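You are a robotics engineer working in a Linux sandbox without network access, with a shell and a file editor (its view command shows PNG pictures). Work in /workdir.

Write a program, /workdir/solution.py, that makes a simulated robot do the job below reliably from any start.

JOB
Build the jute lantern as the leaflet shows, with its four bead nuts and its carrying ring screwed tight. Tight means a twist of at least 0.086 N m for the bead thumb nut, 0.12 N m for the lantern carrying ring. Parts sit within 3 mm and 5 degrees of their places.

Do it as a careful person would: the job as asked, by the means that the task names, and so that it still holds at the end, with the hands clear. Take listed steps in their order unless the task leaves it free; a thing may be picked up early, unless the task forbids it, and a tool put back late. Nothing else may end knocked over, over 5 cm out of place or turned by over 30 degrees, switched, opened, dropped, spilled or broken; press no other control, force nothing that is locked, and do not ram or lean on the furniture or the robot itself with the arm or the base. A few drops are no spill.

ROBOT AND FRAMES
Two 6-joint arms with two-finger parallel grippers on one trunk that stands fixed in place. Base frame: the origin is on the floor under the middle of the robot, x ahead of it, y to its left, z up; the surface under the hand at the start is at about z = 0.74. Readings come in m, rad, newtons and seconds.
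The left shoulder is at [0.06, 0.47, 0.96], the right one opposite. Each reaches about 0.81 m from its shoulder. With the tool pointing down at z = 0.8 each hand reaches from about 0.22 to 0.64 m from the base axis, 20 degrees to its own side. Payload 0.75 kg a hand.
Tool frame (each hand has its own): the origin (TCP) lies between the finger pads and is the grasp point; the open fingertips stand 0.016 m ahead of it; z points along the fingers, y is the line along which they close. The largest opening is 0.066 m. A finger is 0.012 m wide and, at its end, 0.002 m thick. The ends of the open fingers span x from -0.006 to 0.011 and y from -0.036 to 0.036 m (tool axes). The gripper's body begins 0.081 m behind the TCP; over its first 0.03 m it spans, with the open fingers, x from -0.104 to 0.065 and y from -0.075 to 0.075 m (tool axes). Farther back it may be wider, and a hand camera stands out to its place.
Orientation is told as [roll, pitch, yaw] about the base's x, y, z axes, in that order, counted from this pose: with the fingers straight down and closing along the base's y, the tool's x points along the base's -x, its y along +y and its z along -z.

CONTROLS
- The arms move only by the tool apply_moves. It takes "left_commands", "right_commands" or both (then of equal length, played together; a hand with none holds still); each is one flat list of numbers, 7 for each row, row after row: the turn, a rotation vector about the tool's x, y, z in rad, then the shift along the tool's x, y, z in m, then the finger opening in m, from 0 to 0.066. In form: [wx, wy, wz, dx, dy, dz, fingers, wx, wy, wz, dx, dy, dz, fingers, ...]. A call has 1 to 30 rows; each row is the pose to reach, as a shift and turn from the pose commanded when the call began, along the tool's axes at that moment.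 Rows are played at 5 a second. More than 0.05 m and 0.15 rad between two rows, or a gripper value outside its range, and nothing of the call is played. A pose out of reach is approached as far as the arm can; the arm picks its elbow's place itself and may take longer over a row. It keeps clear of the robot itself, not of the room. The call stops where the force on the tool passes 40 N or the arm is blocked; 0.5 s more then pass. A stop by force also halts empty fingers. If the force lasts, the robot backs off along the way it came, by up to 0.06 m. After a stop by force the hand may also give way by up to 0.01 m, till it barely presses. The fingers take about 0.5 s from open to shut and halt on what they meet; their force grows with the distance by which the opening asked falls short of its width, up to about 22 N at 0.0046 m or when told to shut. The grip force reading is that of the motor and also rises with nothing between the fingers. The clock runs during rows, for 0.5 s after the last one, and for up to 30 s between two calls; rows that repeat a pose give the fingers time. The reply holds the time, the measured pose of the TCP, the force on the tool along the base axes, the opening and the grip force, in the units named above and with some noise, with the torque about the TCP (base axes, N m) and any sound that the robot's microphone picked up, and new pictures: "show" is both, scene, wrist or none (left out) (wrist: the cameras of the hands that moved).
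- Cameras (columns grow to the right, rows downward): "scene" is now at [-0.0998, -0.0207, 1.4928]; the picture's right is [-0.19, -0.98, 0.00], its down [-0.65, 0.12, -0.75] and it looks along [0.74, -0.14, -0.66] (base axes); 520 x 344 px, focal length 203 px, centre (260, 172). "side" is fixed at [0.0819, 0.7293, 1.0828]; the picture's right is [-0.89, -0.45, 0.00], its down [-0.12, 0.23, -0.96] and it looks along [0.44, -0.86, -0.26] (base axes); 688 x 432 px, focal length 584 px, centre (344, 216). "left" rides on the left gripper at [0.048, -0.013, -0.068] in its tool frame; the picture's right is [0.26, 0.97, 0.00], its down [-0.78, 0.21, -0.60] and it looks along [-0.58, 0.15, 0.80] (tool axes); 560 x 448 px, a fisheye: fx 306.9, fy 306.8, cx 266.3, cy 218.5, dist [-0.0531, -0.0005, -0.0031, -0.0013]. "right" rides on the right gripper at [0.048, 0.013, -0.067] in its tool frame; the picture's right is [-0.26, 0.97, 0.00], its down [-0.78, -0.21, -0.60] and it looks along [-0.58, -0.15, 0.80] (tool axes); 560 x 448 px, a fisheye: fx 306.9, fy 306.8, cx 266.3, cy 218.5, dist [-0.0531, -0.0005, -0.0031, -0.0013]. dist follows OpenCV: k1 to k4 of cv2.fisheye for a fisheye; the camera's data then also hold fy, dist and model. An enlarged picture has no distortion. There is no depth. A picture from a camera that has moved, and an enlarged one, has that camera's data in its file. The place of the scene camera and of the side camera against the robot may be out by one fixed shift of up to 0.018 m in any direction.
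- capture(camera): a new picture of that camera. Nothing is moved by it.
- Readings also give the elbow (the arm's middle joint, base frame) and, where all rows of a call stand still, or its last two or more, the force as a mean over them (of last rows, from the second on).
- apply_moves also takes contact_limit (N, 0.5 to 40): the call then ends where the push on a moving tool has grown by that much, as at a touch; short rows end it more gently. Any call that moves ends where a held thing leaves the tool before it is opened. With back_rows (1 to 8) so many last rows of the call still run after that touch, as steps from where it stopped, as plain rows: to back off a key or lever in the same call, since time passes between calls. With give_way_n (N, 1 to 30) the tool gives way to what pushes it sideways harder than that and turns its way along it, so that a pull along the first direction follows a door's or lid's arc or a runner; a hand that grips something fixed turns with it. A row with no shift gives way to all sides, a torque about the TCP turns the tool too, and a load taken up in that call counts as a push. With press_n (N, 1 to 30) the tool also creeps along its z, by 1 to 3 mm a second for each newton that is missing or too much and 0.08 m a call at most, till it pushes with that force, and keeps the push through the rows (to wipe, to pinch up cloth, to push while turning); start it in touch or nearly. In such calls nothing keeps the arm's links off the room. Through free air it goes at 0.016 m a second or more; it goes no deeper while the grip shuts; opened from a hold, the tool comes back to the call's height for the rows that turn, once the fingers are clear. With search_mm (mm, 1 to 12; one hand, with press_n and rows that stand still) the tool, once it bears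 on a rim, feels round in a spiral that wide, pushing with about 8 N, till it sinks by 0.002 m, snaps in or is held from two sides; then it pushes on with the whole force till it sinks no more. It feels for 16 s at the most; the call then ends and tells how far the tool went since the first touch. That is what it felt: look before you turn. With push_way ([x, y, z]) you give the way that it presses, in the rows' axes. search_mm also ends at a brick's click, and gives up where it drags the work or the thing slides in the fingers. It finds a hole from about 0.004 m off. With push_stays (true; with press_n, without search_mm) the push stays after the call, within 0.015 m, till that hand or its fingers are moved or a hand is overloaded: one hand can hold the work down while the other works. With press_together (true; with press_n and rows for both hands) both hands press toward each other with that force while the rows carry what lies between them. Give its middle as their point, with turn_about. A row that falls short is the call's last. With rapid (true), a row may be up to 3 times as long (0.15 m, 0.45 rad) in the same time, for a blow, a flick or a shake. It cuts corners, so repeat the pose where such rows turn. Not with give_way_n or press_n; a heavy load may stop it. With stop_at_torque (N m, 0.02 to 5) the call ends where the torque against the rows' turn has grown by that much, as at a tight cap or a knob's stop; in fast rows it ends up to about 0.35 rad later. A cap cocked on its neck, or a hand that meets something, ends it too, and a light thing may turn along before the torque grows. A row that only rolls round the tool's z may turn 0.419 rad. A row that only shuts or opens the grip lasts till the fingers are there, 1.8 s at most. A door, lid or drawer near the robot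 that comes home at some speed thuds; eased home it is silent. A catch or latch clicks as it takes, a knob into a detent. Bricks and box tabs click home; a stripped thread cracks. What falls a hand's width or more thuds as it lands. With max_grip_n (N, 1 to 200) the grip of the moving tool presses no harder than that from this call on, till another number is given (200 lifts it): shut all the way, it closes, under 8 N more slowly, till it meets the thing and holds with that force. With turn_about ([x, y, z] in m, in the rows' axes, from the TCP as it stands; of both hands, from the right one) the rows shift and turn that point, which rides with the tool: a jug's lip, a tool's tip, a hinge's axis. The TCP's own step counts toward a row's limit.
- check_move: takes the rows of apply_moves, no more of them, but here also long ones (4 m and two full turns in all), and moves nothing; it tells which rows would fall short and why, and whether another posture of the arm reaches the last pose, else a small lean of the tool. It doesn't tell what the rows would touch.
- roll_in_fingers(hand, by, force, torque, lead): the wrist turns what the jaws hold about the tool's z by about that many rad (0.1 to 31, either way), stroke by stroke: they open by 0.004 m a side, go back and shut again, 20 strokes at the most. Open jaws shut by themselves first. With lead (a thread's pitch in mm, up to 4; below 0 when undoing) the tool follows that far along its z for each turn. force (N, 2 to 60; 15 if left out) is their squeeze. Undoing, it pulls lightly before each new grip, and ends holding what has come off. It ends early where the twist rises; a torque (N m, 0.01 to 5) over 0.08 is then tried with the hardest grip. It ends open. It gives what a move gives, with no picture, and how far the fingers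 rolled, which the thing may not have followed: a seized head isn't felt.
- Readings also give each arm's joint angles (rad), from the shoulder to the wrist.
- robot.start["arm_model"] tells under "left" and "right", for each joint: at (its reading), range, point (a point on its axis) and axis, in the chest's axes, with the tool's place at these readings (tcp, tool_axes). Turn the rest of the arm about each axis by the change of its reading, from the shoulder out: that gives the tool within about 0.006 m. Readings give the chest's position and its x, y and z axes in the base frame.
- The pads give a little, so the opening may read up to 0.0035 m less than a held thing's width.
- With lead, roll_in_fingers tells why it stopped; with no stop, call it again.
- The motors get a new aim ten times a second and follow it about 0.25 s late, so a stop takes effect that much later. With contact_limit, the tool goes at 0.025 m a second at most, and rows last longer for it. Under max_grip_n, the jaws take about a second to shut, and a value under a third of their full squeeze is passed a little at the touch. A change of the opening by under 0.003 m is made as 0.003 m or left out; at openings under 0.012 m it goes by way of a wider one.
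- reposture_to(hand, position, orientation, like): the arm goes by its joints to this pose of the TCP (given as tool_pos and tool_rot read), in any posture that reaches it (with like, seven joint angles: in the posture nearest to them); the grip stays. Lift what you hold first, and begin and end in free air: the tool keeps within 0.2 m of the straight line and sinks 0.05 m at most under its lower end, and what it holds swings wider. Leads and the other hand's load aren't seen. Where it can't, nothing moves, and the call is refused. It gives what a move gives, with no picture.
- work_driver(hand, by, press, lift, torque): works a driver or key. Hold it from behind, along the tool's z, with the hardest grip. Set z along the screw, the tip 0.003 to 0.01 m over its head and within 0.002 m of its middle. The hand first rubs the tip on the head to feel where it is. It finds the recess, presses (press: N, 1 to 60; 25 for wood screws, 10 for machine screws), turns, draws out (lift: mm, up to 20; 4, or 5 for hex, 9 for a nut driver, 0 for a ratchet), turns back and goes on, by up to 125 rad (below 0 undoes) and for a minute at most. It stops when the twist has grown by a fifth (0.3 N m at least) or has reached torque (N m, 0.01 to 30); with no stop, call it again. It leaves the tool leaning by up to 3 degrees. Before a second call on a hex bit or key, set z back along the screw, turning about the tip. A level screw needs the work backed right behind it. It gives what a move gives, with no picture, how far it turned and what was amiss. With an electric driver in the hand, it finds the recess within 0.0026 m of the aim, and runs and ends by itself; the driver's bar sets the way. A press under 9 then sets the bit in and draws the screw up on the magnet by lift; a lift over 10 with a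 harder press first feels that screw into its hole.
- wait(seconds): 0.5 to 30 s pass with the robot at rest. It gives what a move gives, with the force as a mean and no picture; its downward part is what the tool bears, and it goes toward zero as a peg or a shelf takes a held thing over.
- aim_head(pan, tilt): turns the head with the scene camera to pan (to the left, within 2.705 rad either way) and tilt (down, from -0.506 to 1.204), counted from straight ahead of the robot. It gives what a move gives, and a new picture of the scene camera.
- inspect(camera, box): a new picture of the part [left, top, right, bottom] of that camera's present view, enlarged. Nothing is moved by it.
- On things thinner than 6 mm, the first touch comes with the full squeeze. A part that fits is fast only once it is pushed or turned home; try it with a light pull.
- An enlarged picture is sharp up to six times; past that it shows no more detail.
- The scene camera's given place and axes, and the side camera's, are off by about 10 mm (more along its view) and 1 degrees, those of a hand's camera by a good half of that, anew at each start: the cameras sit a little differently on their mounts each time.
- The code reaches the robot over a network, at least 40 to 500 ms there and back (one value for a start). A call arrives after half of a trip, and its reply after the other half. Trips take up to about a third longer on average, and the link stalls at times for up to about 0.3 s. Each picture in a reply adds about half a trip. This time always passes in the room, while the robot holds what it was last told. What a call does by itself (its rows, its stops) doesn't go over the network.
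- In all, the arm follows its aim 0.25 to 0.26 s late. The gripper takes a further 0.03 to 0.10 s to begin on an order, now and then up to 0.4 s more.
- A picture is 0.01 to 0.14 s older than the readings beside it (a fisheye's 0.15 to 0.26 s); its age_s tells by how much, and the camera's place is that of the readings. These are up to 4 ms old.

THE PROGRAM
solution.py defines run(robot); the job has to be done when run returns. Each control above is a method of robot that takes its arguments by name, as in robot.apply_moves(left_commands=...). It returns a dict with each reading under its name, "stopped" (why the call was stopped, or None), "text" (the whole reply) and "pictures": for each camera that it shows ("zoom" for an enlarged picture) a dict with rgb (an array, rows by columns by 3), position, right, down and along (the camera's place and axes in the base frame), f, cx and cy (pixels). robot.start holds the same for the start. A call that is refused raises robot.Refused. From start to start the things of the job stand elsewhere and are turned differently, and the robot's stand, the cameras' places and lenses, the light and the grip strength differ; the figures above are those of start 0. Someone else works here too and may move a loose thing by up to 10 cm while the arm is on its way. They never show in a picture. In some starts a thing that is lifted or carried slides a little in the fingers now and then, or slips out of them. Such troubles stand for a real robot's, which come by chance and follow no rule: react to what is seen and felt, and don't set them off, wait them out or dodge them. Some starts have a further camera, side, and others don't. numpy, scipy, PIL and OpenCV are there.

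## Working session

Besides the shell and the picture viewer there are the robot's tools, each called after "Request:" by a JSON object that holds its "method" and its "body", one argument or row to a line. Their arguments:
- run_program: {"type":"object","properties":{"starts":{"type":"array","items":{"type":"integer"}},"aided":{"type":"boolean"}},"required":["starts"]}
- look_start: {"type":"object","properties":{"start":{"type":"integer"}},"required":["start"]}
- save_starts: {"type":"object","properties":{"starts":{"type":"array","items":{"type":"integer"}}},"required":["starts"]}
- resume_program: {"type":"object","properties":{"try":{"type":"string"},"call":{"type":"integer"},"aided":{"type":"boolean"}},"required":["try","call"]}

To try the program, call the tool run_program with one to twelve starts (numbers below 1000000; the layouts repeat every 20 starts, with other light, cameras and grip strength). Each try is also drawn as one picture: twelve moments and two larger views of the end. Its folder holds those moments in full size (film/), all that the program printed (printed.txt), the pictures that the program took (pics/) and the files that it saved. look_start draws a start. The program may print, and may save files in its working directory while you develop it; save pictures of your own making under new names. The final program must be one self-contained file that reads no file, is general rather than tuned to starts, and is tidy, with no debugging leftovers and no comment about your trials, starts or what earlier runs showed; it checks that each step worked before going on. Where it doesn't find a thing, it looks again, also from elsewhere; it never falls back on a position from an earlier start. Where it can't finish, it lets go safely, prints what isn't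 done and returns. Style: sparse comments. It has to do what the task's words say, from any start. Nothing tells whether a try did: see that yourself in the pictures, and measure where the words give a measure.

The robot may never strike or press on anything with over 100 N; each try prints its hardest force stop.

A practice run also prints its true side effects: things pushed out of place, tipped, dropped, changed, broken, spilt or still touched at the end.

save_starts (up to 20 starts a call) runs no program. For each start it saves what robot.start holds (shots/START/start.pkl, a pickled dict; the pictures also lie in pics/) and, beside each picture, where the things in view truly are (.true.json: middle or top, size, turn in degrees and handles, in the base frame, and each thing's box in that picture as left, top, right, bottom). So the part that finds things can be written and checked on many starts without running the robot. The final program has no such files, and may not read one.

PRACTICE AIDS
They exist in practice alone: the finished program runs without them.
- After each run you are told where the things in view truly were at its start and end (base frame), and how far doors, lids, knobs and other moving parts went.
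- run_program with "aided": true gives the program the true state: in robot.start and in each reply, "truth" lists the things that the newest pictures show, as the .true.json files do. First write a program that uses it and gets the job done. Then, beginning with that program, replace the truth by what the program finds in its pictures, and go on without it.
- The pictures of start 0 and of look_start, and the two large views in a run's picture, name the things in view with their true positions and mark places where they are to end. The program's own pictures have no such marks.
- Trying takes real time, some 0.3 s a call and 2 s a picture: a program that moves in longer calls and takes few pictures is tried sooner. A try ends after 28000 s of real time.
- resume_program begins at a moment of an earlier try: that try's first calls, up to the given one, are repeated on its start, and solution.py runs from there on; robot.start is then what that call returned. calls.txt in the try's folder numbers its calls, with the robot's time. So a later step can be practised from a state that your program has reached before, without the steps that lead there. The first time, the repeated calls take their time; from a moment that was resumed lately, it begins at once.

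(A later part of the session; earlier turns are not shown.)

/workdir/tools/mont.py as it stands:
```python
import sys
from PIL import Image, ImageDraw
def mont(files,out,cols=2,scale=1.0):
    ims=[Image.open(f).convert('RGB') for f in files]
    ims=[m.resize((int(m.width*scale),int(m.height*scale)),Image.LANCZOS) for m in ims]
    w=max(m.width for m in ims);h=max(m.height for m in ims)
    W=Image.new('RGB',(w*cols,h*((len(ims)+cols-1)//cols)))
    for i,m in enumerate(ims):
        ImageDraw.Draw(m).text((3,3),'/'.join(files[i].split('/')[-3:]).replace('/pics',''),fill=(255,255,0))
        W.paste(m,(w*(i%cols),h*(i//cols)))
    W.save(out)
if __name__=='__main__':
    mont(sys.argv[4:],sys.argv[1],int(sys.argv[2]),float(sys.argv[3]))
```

```bash
cd /workdir; ls runs/003_start0 runs/003_start0/pics | tr '\n' ' '; cut -c1-330 runs/003_start0/printed.txt | head -32; P=runs/003_start0/pics; python3 tools/mont.py /tmp/a.png 3 1.1 $(ls $P/*.png | grep -v /000_ | head -12)
```

```text
runs/003_start0: calls.txt film film.png log.pkl pics printed.txt solution.py  runs/003_start0/pics: 000_left.json 000_left.png 000_right.json 000_right.png 000_scene.json 000_scene.png 000_side.json 000_side.png 003_right.json 003_right.png 004_zoom.json 004_zoom.png 006_right.json 006_right.png 007_zoom.json 007_zoom.png 010_right.json 010_right.png 011_zoom.json 011_zoom.png 015_right.json 015_right.png 017_zoom.json 017_zoom.png 020_right.json 020_right.png 021_zoom.json 021_zoom.png 024_right.json 024_right.png 026_right.json 026_right.png 027_right.json 027_right.png 029_right.json 029_right.png 030_right.json 030_right.png /workdir/runs/003_start0 True ['.link', 'solution.py', 'printed.txt', 'pics'] 2
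left [0.25, 0.5, 1.05] [0, 0, 0] [0.252, 0.4989, 1.0471] [-0.003, 0.019, 0.0] 1.8
refused it found no way there; nothing moved
dict_keys(['stopped', 'text', 'taken', 'pictures']) taken
1.47 times; it has an f, cx and cy of its own {'position': array([ 0.2375, -0.042 ,  1.1271]), 'right': array([ 0.2564,  0.9665, -0.0108]), 'down': array([ 0.7767, -0.1993,  0.5974]), 'along': array([ 0.5754, -0.1616, -0.8018]), 'f': 451.0, 'cx': 270.4, 'cy': 459.1, 'age_s': 0.236, 'rgb': (560, 560, 3)}
right [0.375, -0.21, 0.89] [0, 0, 0] [0.3725, -0.2103, 0.8751] [-0.028, 0.028, 0.002] 4.4
1.61 times; it has an f, cx and cy of its own {'position': array([ 0.3266, -0.1962,  0.9432]), 'right': array([ 0.2534,  0.9667, -0.0333]), 'down': array([ 0.7918, -0.1876,  0.5813]), 'along': array([ 0.5557, -0.1737, -0.8131]), 'f': 493.5, 'cx': 270.8, 'cy': 380.3, 'age_s': 0.226, 'rgb': (560, 560, 3)}
right [0.31, -0.21, 0.81] [0, 0, 0] [0.3607, -0.2063, 0.8731] [0.028, -0.056, 0.005] 6.3
1.61 times; it has an f, cx and cy of its own {'position': array([ 0.3092, -0.1956,  0.9379]), 'right': array([0.2481, 0.9679, 0.0412]), 'down': array([ 0.7426, -0.2174,  0.6334]), 'along': array([ 0.622 , -0.1265, -0.7727]), 'f': 493.5, 'cx': 270.8, 'cy': 380.3, 'age_s': 0.241, 'rgb': (560, 560, 3)}
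right [0.31, -0.21, 0.95] [0, 0, 0] [0.3091, -0.2136, 0.9335] [-0.033, 0.028, 0.0] 8.1
right [0.43, -0.47, 0.95] [0, 0, 0] [0.4266, -0.4687, 0.9449] [-0.002, 0.014, -0.001] 9.9
right [0.43, -0.47, 0.83] [0, 0, 0] [0.4299, -0.4696, 0.831] [-0.002, 0.005, -0.002] 11.2
1.61 times; it has an f, cx and cy of its own {'position': array([ 0.3825, -0.4564,  0.8974]), 'right': array([ 0.2578,  0.9662, -0.0037]), 'down': array([ 0.778 , -0.2053,  0.5938]), 'along': array([ 0.573 , -0.156 , -0.8045]), 'f': 493.5, 'cx': 270.8, 'cy': 380.3, 'age_s': 0.236, 'rgb': (560, 560, 3)}
right [0.43, -0.47, 0.95] [0, 0, 0] [0.426, -0.4696, 0.9329] [-0.002, 0.045, -0.002] 13.2
right [0.52, -0.235, 0.9] [0, 0, 0] [0.517, -0.2385, 0.8924] [-0.01, 0.016, 0.0] 14.8
1.61 times; it has an f, cx and cy of its own {'position': array([ 0.4705, -0.2248,  0.9598]), 'right': array([ 0.2558,  0.9666, -0.0129]), 'down': array([ 0.7842, -0.1997,  0.5874]), 'along': array([ 0.5652, -0.1604, -0.8092]), 'f': 493.5, 'cx': 270.8, 'cy': 380.3, 'age_s': 0.237, 'rgb': (560, 560, 3)}
right [0.55, -0.36, 0.92] [0, 0, -2.4] [0.5469, -0.3599, 0.897] [-0.021, -0.042, -2.391] 17.9
right [0.4, -0.3, 1.0] [0, 0, 0] [0.4022, -0.2992, 0.987] [-0.015, 0.027, -0.012] 20.7
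time_s: 22.0
left_tool_pos: [0.2518, 0.4988, 1.0468]
left_tool_rot: [-0.005, 0.019, 0.0]
left_ft_force: [-1.1, -0.9, -0.1]
left_mean force: [-0.44, -0.77, 0.46]
left_moment: [0.02, 0.07, 0.01]
left_finger_gap: 0.0661
left_finger_force: 0.0
left_joint angles: [-0.152, -0.536, 0.0, 2.112, 0.002, 1.585, -0.152]
left_elbow: [-0.041, 0.455, 1.2481]
right_tool_pos: [0.4021, -0.2993, 0.9874]
right_tool_rot: [-0.015, 0.027, -0.012]
right_ft_force: [9.0, 4.2, 0.7]
right_mean force: [8.12, 3.75, 0.53]
```

View /tmp/a.png

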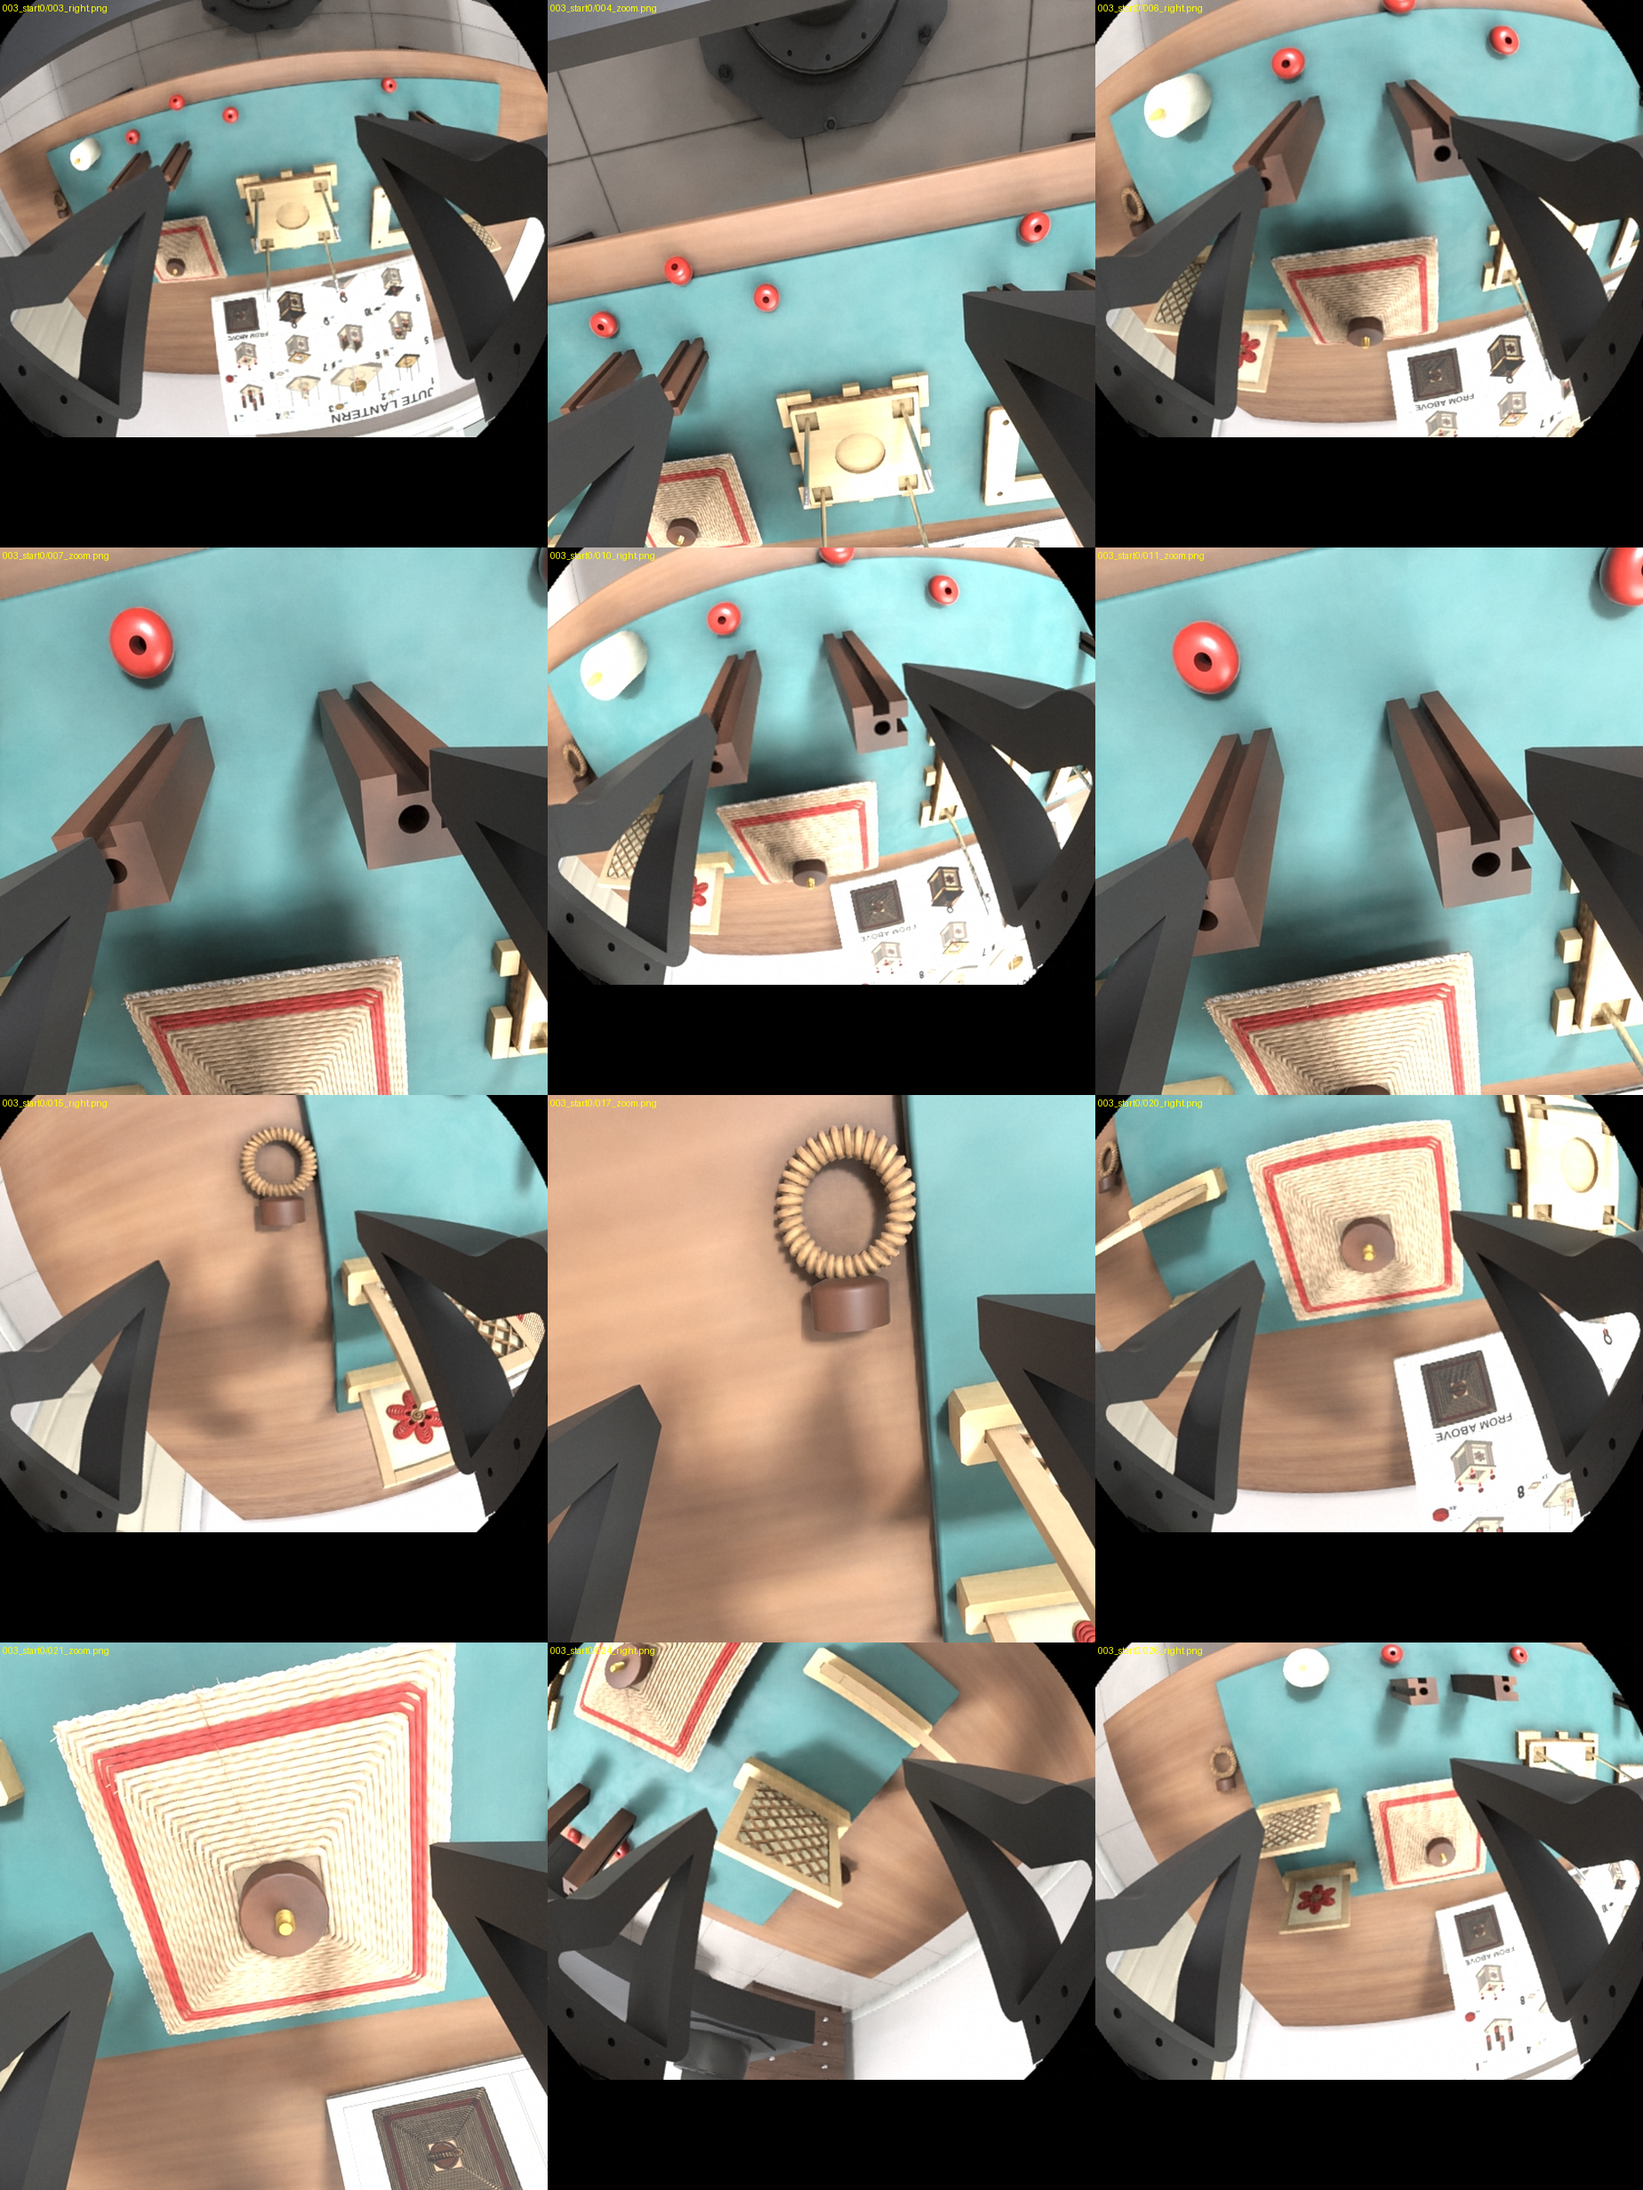

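```bash
cd /workdir; cat > /tmp/fk.py <<'EOF'
import numpy as np,pickle
from scipy.spatial.transform import Rotation as Rot
from scipy.optimize import least_squares
R0=np.diag([-1.,1,-1])
Rz=lambda a:Rot.from_euler('z',a).as_matrix();Ry=lambda a:Rot.from_euler('y',a).as_matrix()
def fk(h,q,P):
    s=1 if h=='right' else -1
    A=Rz(s*q[0]);R=A@Ry(q[1]+q[3])@Rz(s*q[4])@Ry(q[5])@Rz(s*q[6])
    p=np.array([P[0],-s*P[1],P[2]])+A@(Ry(q[1])@[P[3],0,P[4]]+Ry(q[1]+q[3])@[0,0,P[5]])+R@[0,0,P[6]]
    return p,R
D=[]
for i in range(20):
    D.append(pickle.load(open(f'shots/{i}/start.pkl','rb')))
D+=[d for t,d in pickle.load(open('runs/003_start0/log.pkl','rb')) if 'right_tool_pos' in d]
def res(P): return np.concatenate([fk(h,d[h+'_joint angles'],P)[0]-d[h+'_tool_pos'] for d in D for h in('left','right')])
P=np.array([.06,.47,.96,.06,.3,.3,.2])
print(res(P).std(),np.abs(res(P)).max())
o=least_squares(res,P);print(o.x,o.fun.std())
print(np.array([Rot.from_matrix(fk(h,d[h+'_joint angles'],P)[1].T@Rot.from_euler('xyz',d[h+'_tool_rot']).as_matrix()@R0).as_rotvec() for d in D for h in('left','right')]).std(0))
for d in D[:20]:
    out=[]
    for h in('left','right'):
        p=d['pictures'][h];R=Rot.from_euler('xyz',d[h+'_tool_rot']).as_matrix()@R0
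        out+=[np.round(R.T@(p['position']-d[h+'_tool_pos']),4),np.round(R.T@p['along'],3)]
    p=d['pictures']['right'];s=d['pictures']['scene']
    print(*out,p['f'],p['fy'],p['cx'],p['cy'],p['dist'],p['rgb'].shape[:2],'|',s['f'],s['rgb'].shape[:2],'side' in d['pictures'])
for d in D[:20]: print(d['left_tool_pos'],d['right_tool_pos'],d['pictures']['scene']['position'],d['head pan, tilt'],d['chest position'])
EOF
python3 /tmp/fk.py; python3 -c "
import pkgutil; print([m.name for m in pkgutil.iter_modules() if 'site-packages' in str(m.module_finder)])"
```

```text
0.00037364745976887364 0.001058341538223928
[0.0600583  0.46993775 0.95599483 0.05931997 0.30033437 0.30006017
 0.19616471] 0.00022487356914442926
[0.00088566 0.00101296 0.00118893]
[ 0.0486 -0.0121 -0.0682] [-0.578  0.152  0.802] [ 0.048   0.0129 -0.0671] [-0.578 -0.153  0.802] 306.9 306.8 266.3 218.5 [-0.0531 -0.0005 -0.0031 -0.0013] (448, 560) | 203.0 (344, 520) True
[ 0.0487 -0.0117 -0.0685] [-0.577  0.153  0.802] [ 0.0474  0.0126 -0.0675] [-0.578 -0.153  0.802] 306.9 306.8 266.3 218.5 [-0.0531 -0.0005 -0.0031 -0.0013] (448, 560) | 219.0 (344, 520) True
[ 0.0483 -0.0119 -0.0688] [-0.577  0.154  0.802] [ 0.0471  0.0126 -0.0673] [-0.578 -0.151  0.802] 306.9 306.8 266.3 218.5 [-0.0531 -0.0005 -0.0031 -0.0013] (448, 560) | 211.7 (344, 520) True
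[ 0.0488 -0.0121 -0.0683] [-0.576  0.154  0.803] [ 0.0471  0.0129 -0.0674] [-0.577 -0.152  0.802] 306.9 306.8 266.3 218.5 [-0.0531 -0.0005 -0.0031 -0.0013] (448, 560) | 201.3 (344, 520) True
[ 0.0486 -0.0118 -0.0684] [-0.577  0.154  0.802] [ 0.0473  0.0127 -0.0676] [-0.576 -0.153  0.803] 306.9 306.8 266.3 218.5 [-0.0531 -0.0005 -0.0031 -0.0013] (448, 560) | 198.8 (344, 520) True
[ 0.0487 -0.0119 -0.0685] [-0.578  0.153  0.802] [ 0.0473  0.0129 -0.0677] [-0.578 -0.153  0.802] 306.9 306.8 266.3 218.5 [-0.0531 -0.0005 -0.0031 -0.0013] (448, 560) | 203.9 (344, 520) True
[ 0.0487 -0.0122 -0.0686] [-0.576  0.155  0.802] [ 0.0472  0.0129 -0.0676] [-0.576 -0.151  0.803] 306.9 306.8 266.3 218.5 [-0.0531 -0.0005 -0.0031 -0.0013] (448, 560) | 256.3 (344, 520) True
[ 0.0487 -0.0118 -0.0686] [-0.577  0.155  0.802] [ 0.0473  0.0125 -0.0675] [-0.578 -0.15   0.802] 306.9 306.8 266.3 218.5 [-0.0531 -0.0005 -0.0031 -0.0013] (448, 560) | 206.9 (344, 520) True
[ 0.0485 -0.0119 -0.0685] [-0.578  0.153  0.801] [ 0.0472  0.0129 -0.0674] [-0.578 -0.152  0.802] 306.9 306.8 266.3 218.5 [-0.0531 -0.0005 -0.0031 -0.0013] (448, 560) | 266.2 (344, 520) True
[ 0.0488 -0.012  -0.0684] [-0.577  0.155  0.802] [ 0.0473  0.0129 -0.0676] [-0.577 -0.152  0.802] 306.9 306.8 266.3 218.5 [-0.0531 -0.0005 -0.0031 -0.0013] (448, 560) | 264.4 (344, 520) True
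[ 0.0487 -0.0117 -0.0686] [-0.577  0.152  0.803] [ 0.0471  0.0128 -0.0677] [-0.577 -0.153  0.803] 306.9 306.8 266.3 218.5 [-0.0531 -0.0005 -0.0031 -0.0013] (448, 560) | 228.3 (344, 520) True
[ 0.0486 -0.0119 -0.0686] [-0.577  0.153  0.802] [ 0.0473  0.0128 -0.0675] [-0.578 -0.153  0.802] 306.9 306.8 266.3 218.5 [-0.0531 -0.0005 -0.0031 -0.0013] (448, 560) | 243.1 (344, 520) True
[ 0.0486 -0.012  -0.0686] [-0.579  0.151  0.801] [ 0.0469  0.0128 -0.0679] [-0.578 -0.154  0.802] 306.9 306.8 266.3 218.5 [-0.0531 -0.0005 -0.0031 -0.0013] (448, 560) | 211.5 (344, 520) True
[ 0.0485 -0.012  -0.0685] [-0.578  0.151  0.802] [ 0.0474  0.0125 -0.0673] [-0.577 -0.153  0.803] 306.9 306.8 266.3 218.5 [-0.0531 -0.0005 -0.0031 -0.0013] (448, 560) | 246.1 (344, 520) True
[ 0.0488 -0.0117 -0.0683] [-0.577  0.15   0.803] [ 0.0474  0.0129 -0.0675] [-0.576 -0.154  0.803] 306.9 306.8 266.3 218.5 [-0.0531 -0.0005 -0.0031 -0.0013] (448, 560) | 241.0 (344, 520) True
[ 0.0486 -0.0121 -0.0683] [-0.577  0.153  0.802] [ 0.0473  0.0127 -0.0673] [-0.576 -0.153  0.803] 306.9 306.8 266.3 218.5 [-0.0531 -0.0005 -0.0031 -0.0013] (448, 560) | 264.9 (344, 520) True
[ 0.0485 -0.0121 -0.0684] [-0.577  0.152  0.802] [ 0.0472  0.0125 -0.0676] [-0.577 -0.153  0.802] 306.9 306.8 266.3 218.5 [-0.0531 -0.0005 -0.0031 -0.0013] (448, 560) | 201.1 (344, 520) True
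[ 0.0491 -0.0121 -0.0683] [-0.577  0.153  0.802] [ 0.0469  0.0126 -0.0675] [-0.576 -0.153  0.803] 306.9 306.8 266.3 218.5 [-0.0531 -0.0005 -0.0031 -0.0013] (448, 560) | 247.8 (344, 520) True
[ 0.0487 -0.0116 -0.0684] [-0.576  0.152  0.803] [ 0.0469  0.0129 -0.0676] [-0.576 -0.153  0.803] 306.9 306.8 266.3 218.5 [-0.0531 -0.0005 -0.0031 -0.0013] (448, 560) | 204.6 (344, 520) True
[ 0.0486 -0.0119 -0.0684] [-0.577  0.154  0.802] [ 0.0473  0.0127 -0.0676] [-0.577 -0.152  0.802] 306.9 306.8 266.3 218.5 [-0.0531 -0.0005 -0.0031 -0.0013] (448, 560) | 212.8 (344, 520) True
[0.3285, 0.2596, 1.0878] [0.285, -0.0559, 1.0601] [-0.0998 -0.0207  1.4928] [-0.19, 0.717] [-0.0001, 0.0, 0.9601]
[0.3739, 0.2628, 1.068] [0.3525, -0.0278, 0.9638] [-0.0988  0.0104  1.492 ] [0.096, 0.724] [0.0001, 0.0001, 0.9601]
[0.3982, 0.2533, 0.9866] [0.3392, -0.1006, 0.9929] [-0.1063 -0.0325  1.4873] [-0.312, 0.77] [-0.0, 0.0001, 0.9599]
[0.3372, 0.1083, 0.9916] [0.3659, -0.2008, 1.0006] [-1.1810e-01  6.0000e-04  1.4663e+00] [0.007, 0.984] [0.0001, 0.0001, 0.96]
[0.316, 0.1617, 1.0951] [0.3391, -0.1018, 0.9868] [-0.1153 -0.0122  1.47  ] [-0.133, 0.942] [-0.0002, 0.0001, 0.9601]
[0.3368, 0.1096, 1.0327] [0.3248, -0.1407, 1.045] [-0.1201 -0.037   1.4722] [-0.403, 0.92] [-0.0001, 0.0001, 0.96]
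[0.3517, 0.2282, 1.0776] [0.3392, -0.1, 1.0437] [-0.121  -0.0179  1.4653] [-0.206, 0.997] [0.0, -0.0001, 0.9599]
[0.2722, 0.1, 1.0613] [0.3097, -0.1723, 1.0869] [-0.1302 -0.0351  1.462 ] [-0.429, 1.033] [-0.0002, -0.0001, 0.9599]
[0.2679, 0.1125, 1.075] [0.3338, -0.1175, 0.9896] [-0.1074  0.0023  1.4785] [0.023, 0.855] [0.0, -0.0, 0.96]
[0.3288, 0.132, 1.0055] [0.2726, -0.0986, 1.0694] [-0.1191 -0.0138  1.4664] [-0.155, 0.984] [-0.0002, -0.0001, 0.9599]
[0.3355, 0.1149, 1.0373] [0.2608, -0.1276, 1.0943] [-0.1074 -0.0292  1.4843] [-0.284, 0.799] [-0.0, 0.0, 0.9599]
[0.3942, 0.1387, 0.9642] [0.3361, -0.1112, 1.0064] [-0.1151 -0.0252  1.4732] [-0.269, 0.909] [-0.0001, 0.0, 0.96]
[0.3585, 0.2148, 1.0163] [0.3478, -0.0654, 1.0152] [-0.0984  0.0158  1.4938] [0.145, 0.709] [-0.0001, 0.0, 0.9599]
[0.3697, 0.1948, 0.999] [0.3914, -0.1465, 0.9651] [-0.1217 -0.0071  1.463 ] [-0.082, 1.021] [-0.0001, 0.0001, 0.96]
[0.3581, 0.2171, 1.0496] [0.2803, -0.0741, 1.0577] [-0.1081 -0.0194  1.48  ] [-0.194, 0.84] [-0.0, 0.0, 0.9601]
[0.3431, 0.2987, 0.9873] [0.35, -0.0533, 0.9878] [-0.1092 -0.011   1.477 ] [-0.112, 0.871] [-0.0001, -0.0001, 0.9599]
[0.3771, 0.251, 1.0643] [0.2784, -0.0822, 1.0714] [-0.1014 -0.011   1.488 ] [-0.103, 0.763] [-0.0001, 0.0001, 0.9601]
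[0.3729, 0.4195, 0.9923] [0.2889, 0.0182, 0.9638] [-1.0580e-01  1.0000e-04  1.4807e+00] [0.002, 0.834] [0.0001, -0.0001, 0.9598]
[0.3095, 0.1732, 1.0699] [0.2702, -0.1049, 1.0661] [-0.1234 -0.0376  1.469 ] [-0.422, 0.955] [-0.0002, -0.0002, 0.9599]
[0.3572, 0.2183, 1.0506] [0.3232, -0.1446, 0.9995] [-0.1021 -0.0267  1.4912] [-0.25, 0.733] [0.0001, 0.0001, 0.96]
['OpenGL', 'PIL', 'absl', 'etils', 'fsspec', 'glfw', 'importlib_resources', 'mujoco', 'numpy', 'scipy', 'typing_extensions', 'zipp']
```

```bash
cd /workdir; mkdir -p dev; cat > dev/k0.py <<'EOF'
import numpy as np, pickle, os, sys, time
from scipy.spatial.transform import Rotation as Rot
R0=np.diag([-1.,1,-1])
def Rz(a): c,s=np.cos(a),np.sin(a); return np.array([[c,-s,0],[s,c,0],[0,0,1.]])
def Ry(a): c,s=np.cos(a),np.sin(a); return np.array([[c,0,s],[0,1.,0],[-s,0,c]])
def Rx(a): c,s=np.cos(a),np.sin(a); return np.array([[1.,0,0],[0,c,-s],[0,s,c]])
def rot(rpy): return Rot.from_euler('xyz',rpy).as_matrix()@R0
def rpy(R): return Rot.from_matrix(R@R0).as_euler('xyz')
TL=0.2
def fk(h,q):
    s=1 if h=='right' else -1
    A=Rz(s*q[0]);R=A@Ry(q[1]+q[2])@Rz(s*q[3])@Ry(q[4])@Rz(s*q[5])
    return np.array([.06,-s*.47,.96])+A@(Ry(q[1])@[.06,0,.3]+Ry(q[1]+q[2])@[0,0,.3])+R[:,2]*TL,R
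def ik(h,p,R,flip=False):
    s=1 if h=='right' else -1
    w=np.array(p)-R[:,2]*TL-[.06,-s*.47,.96]
    psi=np.arctan2(w[1],w[0]); r=np.hypot(w[0],w[1]); d=np.linalg.norm(w)
    L1=np.hypot(.06,.3); o=np.arctan2(.06,.3)
    e=np.arccos(np.clip((d*d-L1*L1-.09)/(.6*L1),-1,1))
    a=np.arctan2(r,w[2])-np.arctan2(.3*np.sin(e),L1+.3*np.cos(e))
    M=(Rz(psi)@Ry(a+e)).T@R
    b=np.arccos(np.clip(M[2,2],-1,1)); sg=-1 if flip else 1
    return np.array([s*psi,a-o,e+o,s*np.arctan2(sg*M[1,2],sg*M[0,2]),sg*b,s*np.arctan2(sg*M[2,1],-sg*M[2,0])])
def pose(yaw,tilt): return Rz(yaw)@Ry(np.pi-tilt)
class Dev:
    def __init__(s,robot):
        s.robot=robot; s.LOG=[]; s.last=robot.start; s.cmd={h:s.meas(h) for h in('left','right')}; s.g={'left':.066,'right':.066}; s.n=0
    def keep(s,tag,r):
        d={k:v for k,v in r.items() if k!='pictures'}
        d['pics']=dict(r.get('pictures',{})); d['cmd']=dict(s.cmd); d['wall']=time.time()
        if 'left_tool_pos' in r: s.last=r
        d['q']={h:s.q(h) for h in('left','right')}; d['meas']={h:s.meas(h) for h in('left','right')}
        s.LOG.append((tag,d)); return r
    def meas(s,h): return np.array(s.last[h+'_tool_pos']),rot(s.last[h+'_tool_rot'])
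    def q(s,h): return np.array(s.last[h+'_joint angles'])[[0,1,3,4,5,6]]
    def play(s,h,poses,tag='play',g=None,**kw):
        if g is not None: s.g[h]=g
        for i in range(0,len(poses),30):
            p0,Rc=s.cmd[h]; rows=[]
            for p,R in poses[i:i+30]: rows+=list(Rot.from_matrix(Rc.T@R).as_rotvec())+list(Rc.T@(p-p0))+[s.g[h]]
            r=s.robot.apply_moves(**{h+'_commands':[float(x) for x in rows]},**kw)
            s.cmd[h]=poses[i:i+30][-1]; s.keep(tag,r)
            if r['stopped']: print('STOP',r['stopped']); break
        return r
    def line(s,h,p,R,tag='line',step=.04,hold=1,**kw):
        p0,Rc=s.cmd[h]; p=np.array(p,float); w=Rot.from_matrix(Rc.T@R).as_rotvec()
        n=int(max(np.linalg.norm(p-p0)/step,np.linalg.norm(w)/.13))+1
        return s.play(h,[(p0+(p-p0)*t,Rc@Rot.from_rotvec(w*t).as_matrix()) for t in np.arange(1,n+1)/n]+[(p,R)]*hold,tag,**kw)
    def jmove(s,h,q1,tag='jmove',**kw):
        c=[ik(h,*s.cmd[h],f) for f in(False,True)]; q0=min(c,key=lambda q:np.abs(q-s.q(h)).sum())
        n=int(np.abs(q1-q0).sum()/.12)+1
        return s.play(h,[fk(h,q0+(q1-q0)*t) for t in np.arange(1,n+1)/n],tag,**kw)
    def cap(s,c,tag='cap'): return s.keep(tag,s.robot.capture(camera=c))['pictures'][c]
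    def zoom(s,c,box,tag='zoom'): return s.keep(tag+':'+c,s.robot.inspect(camera=c,box=[float(b) for b in box]))['pictures']['zoom']
    def save(s): pickle.dump(s.LOG,open('log.pkl','wb'))
def px(p,P):
    d=np.array(P)-p['position']; z=d@p['along']
    return np.array([p['cx']+p['f']*(d@p['right'])/z,p['cy']+p['f']*(d@p['down'])/z])
EOF
cat > solution.py <<'EOF'
import sys; sys.path.insert(0,'/workdir/dev')
from k0 import *
def run(robot):
    D=Dev(robot); h='right'; t0=time.time()
    D.line('left',[0.25,0.45,1.08],R0)
    for ci,(p,R) in enumerate([([0.35,-0.25,1.0],pose(0.6,0.0)),([0.52,-0.12,1.0],pose(0.5,0.8))]):
        D.line(h,p,R); q0=ik(h,p,R); print(q0,D.q(h))
        A=np.array([1,.5,.5,2,1.5,2])
        for a in [.04,.03,.02,.01,0,-.01,-.02,-.03,-.04,-.03,-.02,-.01,0,.01,.02,.03,.04]:
            D.jmove(h,q0+a*A,tag=('tri',ci,q0+a*A))
        D.keep('wait',robot.wait(seconds=3))
    print('wall',time.time()-t0,'robot',D.last['time_s'],len(D.LOG))
    D.save()
EOF
```

```text
(no output)
```

Request:
{"method": "run_program", "body": {
  "starts": [0,1,2]
}}

```text
start 0: the program ran to its end; ended at 46 s after 39 calls; force stops 0; side effects: none; picture: runs/004_start0/film.png
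truly, at the start (base frame, m): brass candle socket middle [0.438, 0.308, 0.758], turned 70.0 degrees; battery candle middle [0.337, -0.33, 0.777], turned -174.0 degrees; grooved lantern post middle [0.375, 0.155, 0.802], turned 90.0 degrees; grooved lantern post middle [0.375, 0.09, 0.802], turned -180.0 degrees; grooved lantern post middle [0.375, -0.18, 0.802], turned 90.0 degrees; grooved lantern post middle [0.375, -0.245, 0.802], turned -180.0 degrees; rosette panel middle [0.485, 0.29, 0.8], turned -90.0 degrees; rosette panel middle [0.585, -0.38, 0.8], turned -90.0 degrees; lattice panel middle [0.485, -0.38, 0.8], turned -90.0 degrees; lattice panel middle [0.585, 0.29, 0.8], turned -90.0 degrees; lantern top plate middle [0.54, 0.145, 0.761], turned -90.0 degrees; lantern roof middle [0.54, -0.235, 0.787], turned -90.0 degrees; bead thumb nut middle [0.337, -0.248, 0.756], turned 143.0 degrees; bead thumb nut middle [0.323, 0.111, 0.756], turned 65.0 degrees; bead thumb nut middle [0.307, -0.171, 0.752], turned 49.0 degrees; bead thumb nut middle [0.339, -0.104, 0.756], turned 103.0 degrees
truly, at the end (base frame, m): brass candle socket middle [0.438, 0.308, 0.758], turned 70.0 degrees; battery candle middle [0.337, -0.33, 0.777], turned -174.0 degrees; grooved lantern post middle [0.375, 0.155, 0.802], turned 90.0 degrees; grooved lantern post middle [0.375, 0.09, 0.802], turned -180.0 degrees; grooved lantern post middle [0.375, -0.18, 0.802], turned 90.0 degrees; grooved lantern post middle [0.375, -0.245, 0.802], turned -180.0 degrees; rosette panel middle [0.485, 0.29, 0.8], turned -90.0 degrees; rosette panel middle [0.585, -0.38, 0.8], turned -90.0 degrees; lattice panel middle [0.485, -0.38, 0.8], turned -90.0 degrees; lattice panel middle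 [0.585, 0.29, 0.8], turned -90.0 degrees; lantern top plate middle [0.54, 0.145, 0.761], turned -90.0 degrees; lantern roof middle [0.54, -0.235, 0.787], turned -90.0 degrees; bead thumb nut middle [0.337, -0.248, 0.756], turned 143.0 degrees; bead thumb nut middle [0.323, 0.111, 0.756], turned 65.0 degrees; bead thumb nut middle [0.307, -0.171, 0.752], turned 49.0 degrees; bead thumb nut middle [0.339, -0.104, 0.756], turned 103.0 degrees
[ 6.48995559e-01  3.22679099e-02  1.73277462e+00 -6.11278549e-18
  1.37655012e+00  4.89955590e-02] [0.648 0.045 1.733 0.009 1.377 0.044]
[ 0.69967474  0.31399232  1.55263201 -0.2990899   0.503968    0.4037863 ] [ 0.696  0.3    1.564 -0.283  0.515  0.394]
wall 55.60144543647766 robot 46.3 39

start 1: the program ran to its end; ended at 47 s after 39 calls; force stops 0; side effects: none; picture: runs/004_start1/film.png
truly, at the start (base frame, m): brass candle socket middle [0.478, 0.235, 0.758], turned -5.0 degrees; battery candle middle [0.479, -0.422, 0.777], turned 36.0 degrees; grooved lantern post middle [0.425, 0.155, 0.802], turned 90.0 degrees; grooved lantern post middle [0.425, 0.09, 0.802], turned -180.0 degrees; grooved lantern post middle [0.425, -0.18, 0.802], turned 90.0 degrees; grooved lantern post middle [0.425, -0.245, 0.802], turned -180.0 degrees; rosette panel middle [0.535, 0.29, 0.8], turned -90.0 degrees; rosette panel middle [0.635, -0.38, 0.8], turned -90.0 degrees; lattice panel middle [0.535, -0.38, 0.8], turned -90.0 degrees; lattice panel middle [0.635, 0.29, 0.8], turned -90.0 degrees; lantern top plate middle [0.59, 0.145, 0.761], turned -90.0 degrees; lantern roof middle [0.579, -0.22, 0.787], turned -72.0 degrees; bead thumb nut middle [0.356, 0.261, 0.752], turned 158.0 degrees; bead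 thumb nut middle [0.368, -0.042, 0.756], turned -43.0 degrees; bead thumb nut middle [0.38, 0.18, 0.756], turned 96.0 degrees; bead thumb nut middle [0.347, -0.162, 0.75], turned -97.0 degrees
truly, at the end (base frame, m): brass candle socket middle [0.478, 0.235, 0.758], turned -5.0 degrees; battery candle middle [0.479, -0.422, 0.777], turned 36.0 degrees; grooved lantern post middle [0.425, 0.155, 0.802], turned 90.0 degrees; grooved lantern post middle [0.425, 0.09, 0.802], turned -180.0 degrees; grooved lantern post middle [0.425, -0.18, 0.802], turned 90.0 degrees; grooved lantern post middle [0.425, -0.245, 0.802], turned -180.0 degrees; rosette panel middle [0.535, 0.29, 0.8], turned -90.0 degrees; rosette panel middle [0.635, -0.38, 0.8], turned -90.0 degrees; lattice panel middle [0.535, -0.38, 0.8], turned -90.0 degrees; lattice panel middle [0.635, 0.29, 0.8], turned -90.0 degrees; lantern top plate middle [0.59, 0.145, 0.761], turned -90.0 degrees; lantern roof middle [0.579, -0.22, 0.787], turned -72.0 degrees; bead thumb nut middle [0.356, 0.261, 0.752], turned 158.0 degrees; bead thumb nut middle [0.368, -0.042, 0.756], turned -43.0 degrees; bead thumb nut middle [0.38, 0.18, 0.756], turned 96.0 degrees; bead thumb nut middle [0.347, -0.162, 0.75], turned -97.0 degrees
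[ 6.48995559e-01  3.22679099e-02  1.73277462e+00 -6.11278549e-18
  1.37655012e+00  4.89955590e-02] [0.648 0.049 1.728 0.007 1.377 0.049]
[ 0.69967474  0.31399232  1.55263201 -0.2990899   0.503968    0.4037863 ] [ 0.696  0.298  1.562 -0.281  0.508  0.391]
wall 55.119492292404175 robot 46.6 39

start 2: the program ran to its end; ended at 51 s after 39 calls; force stops 0; side effects: none; picture: runs/004_start2/film.png
truly, at the start (base frame, m): brass candle socket middle [0.398, 0.289, 0.758], turned 88.0 degrees; battery candle middle [0.505, -0.459, 0.768], turned 65.0 degrees; grooved lantern post middle [0.425, 0.155, 0.802], turned 90.0 degrees; grooved lantern post middle [0.425, 0.09, 0.802], turned 180.0 degrees; grooved lantern post middle [0.425, -0.18, 0.802], turned 90.0 degrees; grooved lantern post middle [0.425, -0.245, 0.802], turned 180.0 degrees; rosette panel middle [0.535, 0.29, 0.8], turned -90.0 degrees; rosette panel middle [0.635, -0.38, 0.8], turned -90.0 degrees; lattice panel middle [0.535, -0.38, 0.8], turned -90.0 degrees; lattice panel middle [0.635, 0.29, 0.8], turned -90.0 degrees; lantern top plate middle [0.59, 0.145, 0.761], turned -90.0 degrees; lantern roof middle [0.536, -0.204, 0.787], turned -4.0 degrees; bead thumb nut middle [0.388, -0.141, 0.756], turned 80.0 degrees; bead thumb nut middle [0.4, -0.068, 0.756], turned 150.0 degrees; bead thumb nut middle [0.388, 0.05, 0.756], turned 169.0 degrees; bead thumb nut middle [0.421, -0.295, 0.756], turned 177.0 degrees
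truly, at the end (base frame, m): brass candle socket middle [0.398, 0.289, 0.758], turned 88.0 degrees; battery candle middle [0.505, -0.459, 0.768], turned 65.0 degrees; grooved lantern post middle [0.425, 0.155, 0.802], turned 90.0 degrees; grooved lantern post middle [0.425, 0.09, 0.802], turned 180.0 degrees; grooved lantern post middle [0.425, -0.18, 0.802], turned 90.0 degrees; grooved lantern post middle [0.425, -0.245, 0.802], turned 180.0 degrees; rosette panel middle [0.535, 0.29, 0.8], turned -90.0 degrees; rosette panel middle [0.635, -0.38, 0.8], turned -90.0 degrees; lattice panel middle [0.535, -0.38, 0.8], turned -90.0 degrees; lattice panel middle [0.635, 0.29, 0.8], turned -90.0 degrees; lantern top plate middle [0.59, 0.145, 0.761], turned -90.0 degrees; lantern roof middle [0.536, -0.204, 0.787], turned -4.0 degrees; bead thumb nut middle [0.388, -0.141, 0.756], turned 80.0 degrees; bead thumb nut middle [0.4, -0.068, 0.756], turned 150.0 degrees; bead thumb nut middle [0.388, 0.05, 0.756], turned 169.0 degrees; bead thumb nut middle [0.421, -0.295, 0.756], turned 177.0 degrees
[ 6.48995559e-01  3.22679099e-02  1.73277462e+00 -6.11278549e-18
  1.37655012e+00  4.89955590e-02] [0.644 0.054 1.724 0.009 1.379 0.04 ]
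[ 0.69967474  0.31399232  1.55263201 -0.2990899   0.503968    0.4037863 ] [ 0.696  0.302  1.56  -0.283  0.51   0.391]
wall 65.46330451965332 robot 51.2 39
```

```bash
cd /workdir; ls runs; cat > /tmp/a.py <<'EOF'
import pickle,glob,numpy as np
np.set_printoptions(precision=1,suppress=True,linewidth=200)
for f in sorted(glob.glob('runs/00[4-6]*/log.pkl')):
    L=pickle.load(open(f,'rb')); print(f,L[0][1]['wall']%10000,L[-1][1]['wall']%10000,open(f.replace('log.pkl','printed.txt')).read())
    for t,d in L:
        if t[0]=='tri': qc=t[2]; 
        if t[0]=='tri' or t=='wait':
            if f.count('start0'): print(t[:2],(d['q']['right']-qc)*1000,(d['meas']['right'][0]-d['cmd']['right'][0])*1000,d['right_ft_force'],d['time_s'])
    for ci in (0,1):
        E=np.array([(d['q']['right']-t[2])*1000 for t,d in L if t[0]=='tri' and t[1]==ci])
        print('mid',(E[8]+E[-1])/2,'half',(E[8]-E[-1])/2)
EOF
python3 /tmp/a.py
```

```text
002_start0
003_start0
004_start0
004_start1
004_start2
runs/004_start0/log.pkl 6045.086768388748 6097.88491153717 [ 6.48995559e-01  3.22679099e-02  1.73277462e+00 -6.11278549e-18
  1.37655012e+00  4.89955590e-02] [0.648 0.045 1.733 0.009 1.377 0.044]
[ 0.69967474  0.31399232  1.55263201 -0.2990899   0.503968    0.4037863 ] [ 0.696  0.3    1.564 -0.283  0.515  0.394]
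wall 55.60144543647766 robot 46.3 39

('tri', 0) [ -8.   -7.3  -1.8   4.   -7.6 -14. ] [ 2.7 -0.5  3.4] [3.8, 1.5, 1.4] 5.5
('tri', 0) [-2.  -2.3  3.2 12.   4.4 -3. ] [-3.1  0.2  0.3] [1.3, 1.9, 1.1] 6.4
('tri', 0) [-2.   2.7  8.2 14.   1.4 -2. ] [-3.3 -0.6 -2.8] [0.6, 1.8, -0.8] 7.3
('tri', 0) [-1.   7.7 11.2 11.   8.4 -1. ] [-4.5 -1.2 -5.2] [-2.8, -1.5, -3.7] 8.2
('tri', 0) [ 0.  12.7 12.2  9.   5.4  0. ] [-4.5 -1.3 -8. ] [-0.8, -0.3, -3.6] 9.1
('tri', 0) [-4.  14.7 16.2 13.   3.4 -1. ] [ -4.6  -1.4 -10.2] [0.1, 1.5, -3.3] 10.0
('tri', 0) [-4.  14.7 17.2 14.  -0.6 -6. ] [-3.9 -1.3 -9.8] [0.3, -0.2, -3.5] 10.9
('tri', 0) [-3.  17.7 12.2 16.   7.4 -8. ] [-4.2 -1.  -9.8] [-1.0, 0.8, -3.4] 11.8
('tri', 0) [-2.  17.7 11.2 10.   8.4  1. ] [ -4.3  -0.9 -10.5] [-0.1, 0.0, -4.7] 12.7
('tri', 0) [ -8.   12.7   6.2   4.   -1.6 -10. ] [ 0.2 -2.1 -6.3] [1.2, 0.5, -3.2] 13.6
('tri', 0) [-8.   7.7  1.2  5.  -4.6 -7. ] [ 1.5 -1.4 -3. ] [3.5, 1.7, -0.9] 14.5
('tri', 0) [ -9.    2.7  -3.8   6.   -5.6 -15. ] [ 2.5 -0.9  0.5] [4.0, 3.1, 1.0] 15.5
('tri', 0) [-7.  -2.3 -4.8  9.  -2.6 -9. ] [1.4 0.2 2.4] [2.4, 1.3, 1.3] 16.5
('tri', 0) [ -8.   -7.3  -6.8   4.   -2.6 -11. ] [ 2.3 -0.5  5.1] [1.8, 1.5, 1.8] 17.4
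('tri', 0) [ -6.  -12.3  -2.8   2.   -6.6 -10. ] [ 2.1 -0.7  5.3] [2.3, 1.4, 2.0] 18.3
('tri', 0) [ -7.  -16.3   1.2   5.   -6.6 -10. ] [ 1.3 -0.9  5.6] [-0.8, -1.8, 1.2] 19.2
('tri', 0) [ -7.  -17.3   1.2   6.   -8.6 -10. ] [ 1.3 -0.6  6.3] [0.9, 0.3, 3.0] 20.1
wa [ -7.  -17.3   1.2   7.   -7.6 -10. ] [ 0.9 -0.6  6.3] [-0.4, -1.2, 2.4] 23.8
('tri', 1) [ -6.7 -13.   -5.6  11.1  -4.  -10.8] [ 1.9 -1.2  9.6] [0.5, 0.4, 3.6] 27.6
('tri', 1) [ 0.3 -8.  -0.6 17.1  4.  -7.8] [-2.  -0.3  3.5] [-0.7, -0.4, 1.9] 28.7
('tri', 1) [-2.7 -3.   4.4 20.1  4.  -5.8] [-2.6 -0.8 -1.6] [-0.8, -0.4, 1.2] 29.7
('tri', 1) [ -0.7   2.    9.4  29.1   5.  -16.8] [-4.  -0.9 -6.2] [-3.9, -3.8, -2.5] 30.6
('tri', 1) [ 0.3  7.  11.4 21.1  7.  -3.8] [ -4.5  -1.1 -10.4] [-3.4, -2.6, -2.0] 31.5
('tri', 1) [-0.7 12.  11.4 22.1  8.  -8.8] [ -4.2  -1.3 -13.7] [-2.6, -1.8, -2.6] 32.4
('tri', 1) [ 1.3 17.  10.4 20.1 11.  -5.8] [ -3.8  -1.3 -16.4] [-1.9, -0.8, -3.5] 33.3
('tri', 1) [ -1.7  22.   12.4  22.1   5.  -13.8] [ -2.8  -0.8 -19.7] [-0.8, -0.1, -4.0] 34.4
('tri', 1) [ 0.3 25.  13.4 16.1  1.   1.2] [ -2.3  -0.6 -21.9] [0.7, 1.2, -4.3] 35.3
('tri', 1) [ -6.7  20.    7.4  10.1   0.  -11.8] [  0.9  -2.7 -15.3] [-1.1, -1.0, -4.1] 36.2
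('tri', 1) [ -5.7  15.    2.4  20.1  -1.  -21.8] [  0.5  -1.4 -10.1] [1.8, 0.4, -1.6] 37.1
('tri', 1) [ -3.7  10.   -2.6  10.1   0.  -11.8] [ 1.3 -0.8 -5. ] [5.2, 3.9, 0.6] 38.0
('tri', 1) [ -6.7   5.   -2.6  15.1  -5.  -16.8] [ 1.7 -0.8 -1.6] [4.6, 3.3, -0.1] 38.9
('tri', 1) [-4.7  0.  -0.6  7.1 -8.  -4.8] [ 1.4 -0.8  1. ] [3.7, 3.0, 0.6] 39.9
('tri', 1) [ -5.7  -5.   -0.6  11.1 -10.  -12.8] [ 1.6 -1.   3.5] [3.4, 2.0, 1.2] 40.8
('tri', 1) [ -5.7 -10.   -5.6   9.1  -1.   -7.8] [ 1.6 -1.3  7.2] [1.7, 0.6, 2.3] 41.7
('tri', 1) [ -6.7 -11.   -6.6  18.1  -4.  -17.8] [ 2.  -0.2  9.7] [1.6, 1.0, 2.0] 42.6
wa [ -6.7 -11.   -6.6  20.1  -4.  -17.8] [ 1.7 -0.2  9.4] [1.1, 0.6, 1.5] 46.3
mid [-4.5  0.2  6.2  8.  -0.1 -4.5] half [ 2.5 17.5  5.   2.   8.5  5.5]
mid [-3.2  7.   3.4 17.1 -1.5 -8.3] half [ 3.5 18.  10.  -1.   2.5  9.5]
runs/004_start1/log.pkl 6044.828667879105 6097.395618200302 [ 6.48995559e-01  3.22679099e-02  1.73277462e+00 -6.11278549e-18
  1.37655012e+00  4.89955590e-02] [0.648 0.049 1.728 0.007 1.377 0.049]
[ 0.69967474  0.31399232  1.55263201 -0.2990899   0.503968    0.4037863 ] [ 0.696  0.298  1.562 -0.281  0.508  0.391]
wall 55.119492292404175 robot 46.6 39

mid [-5.5  0.7  2.2  8.  -1.1 -5.5] half [ 2.5 20.   6.   4.   2.5  3.5]
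mid [ -5.2   4.5   4.4  19.1   0.5 -13.8] half [-0.5 20.5  8.  11.   2.5 -8. ]
runs/004_start2/log.pkl 6045.93910741806 6108.110358715057 [ 6.48995559e-01  3.22679099e-02  1.73277462e+00 -6.11278549e-18
  1.37655012e+00  4.89955590e-02] [0.644 0.054 1.724 0.009 1.379 0.04 ]
[ 0.69967474  0.31399232  1.55263201 -0.2990899   0.503968    0.4037863 ] [ 0.696  0.302  1.56  -0.283  0.51   0.391]
wall 65.46330451965332 robot 51.2 39

mid [-3.5  0.7  2.2  5.  -2.6 -5. ] half [ 3.5 18.   6.   5.   5.   5. ]
mid [ -3.2   8.    0.9  18.1   1.5 -18.8] half [ 1.5 21.   7.5  8.   3.5 -1. ]
```

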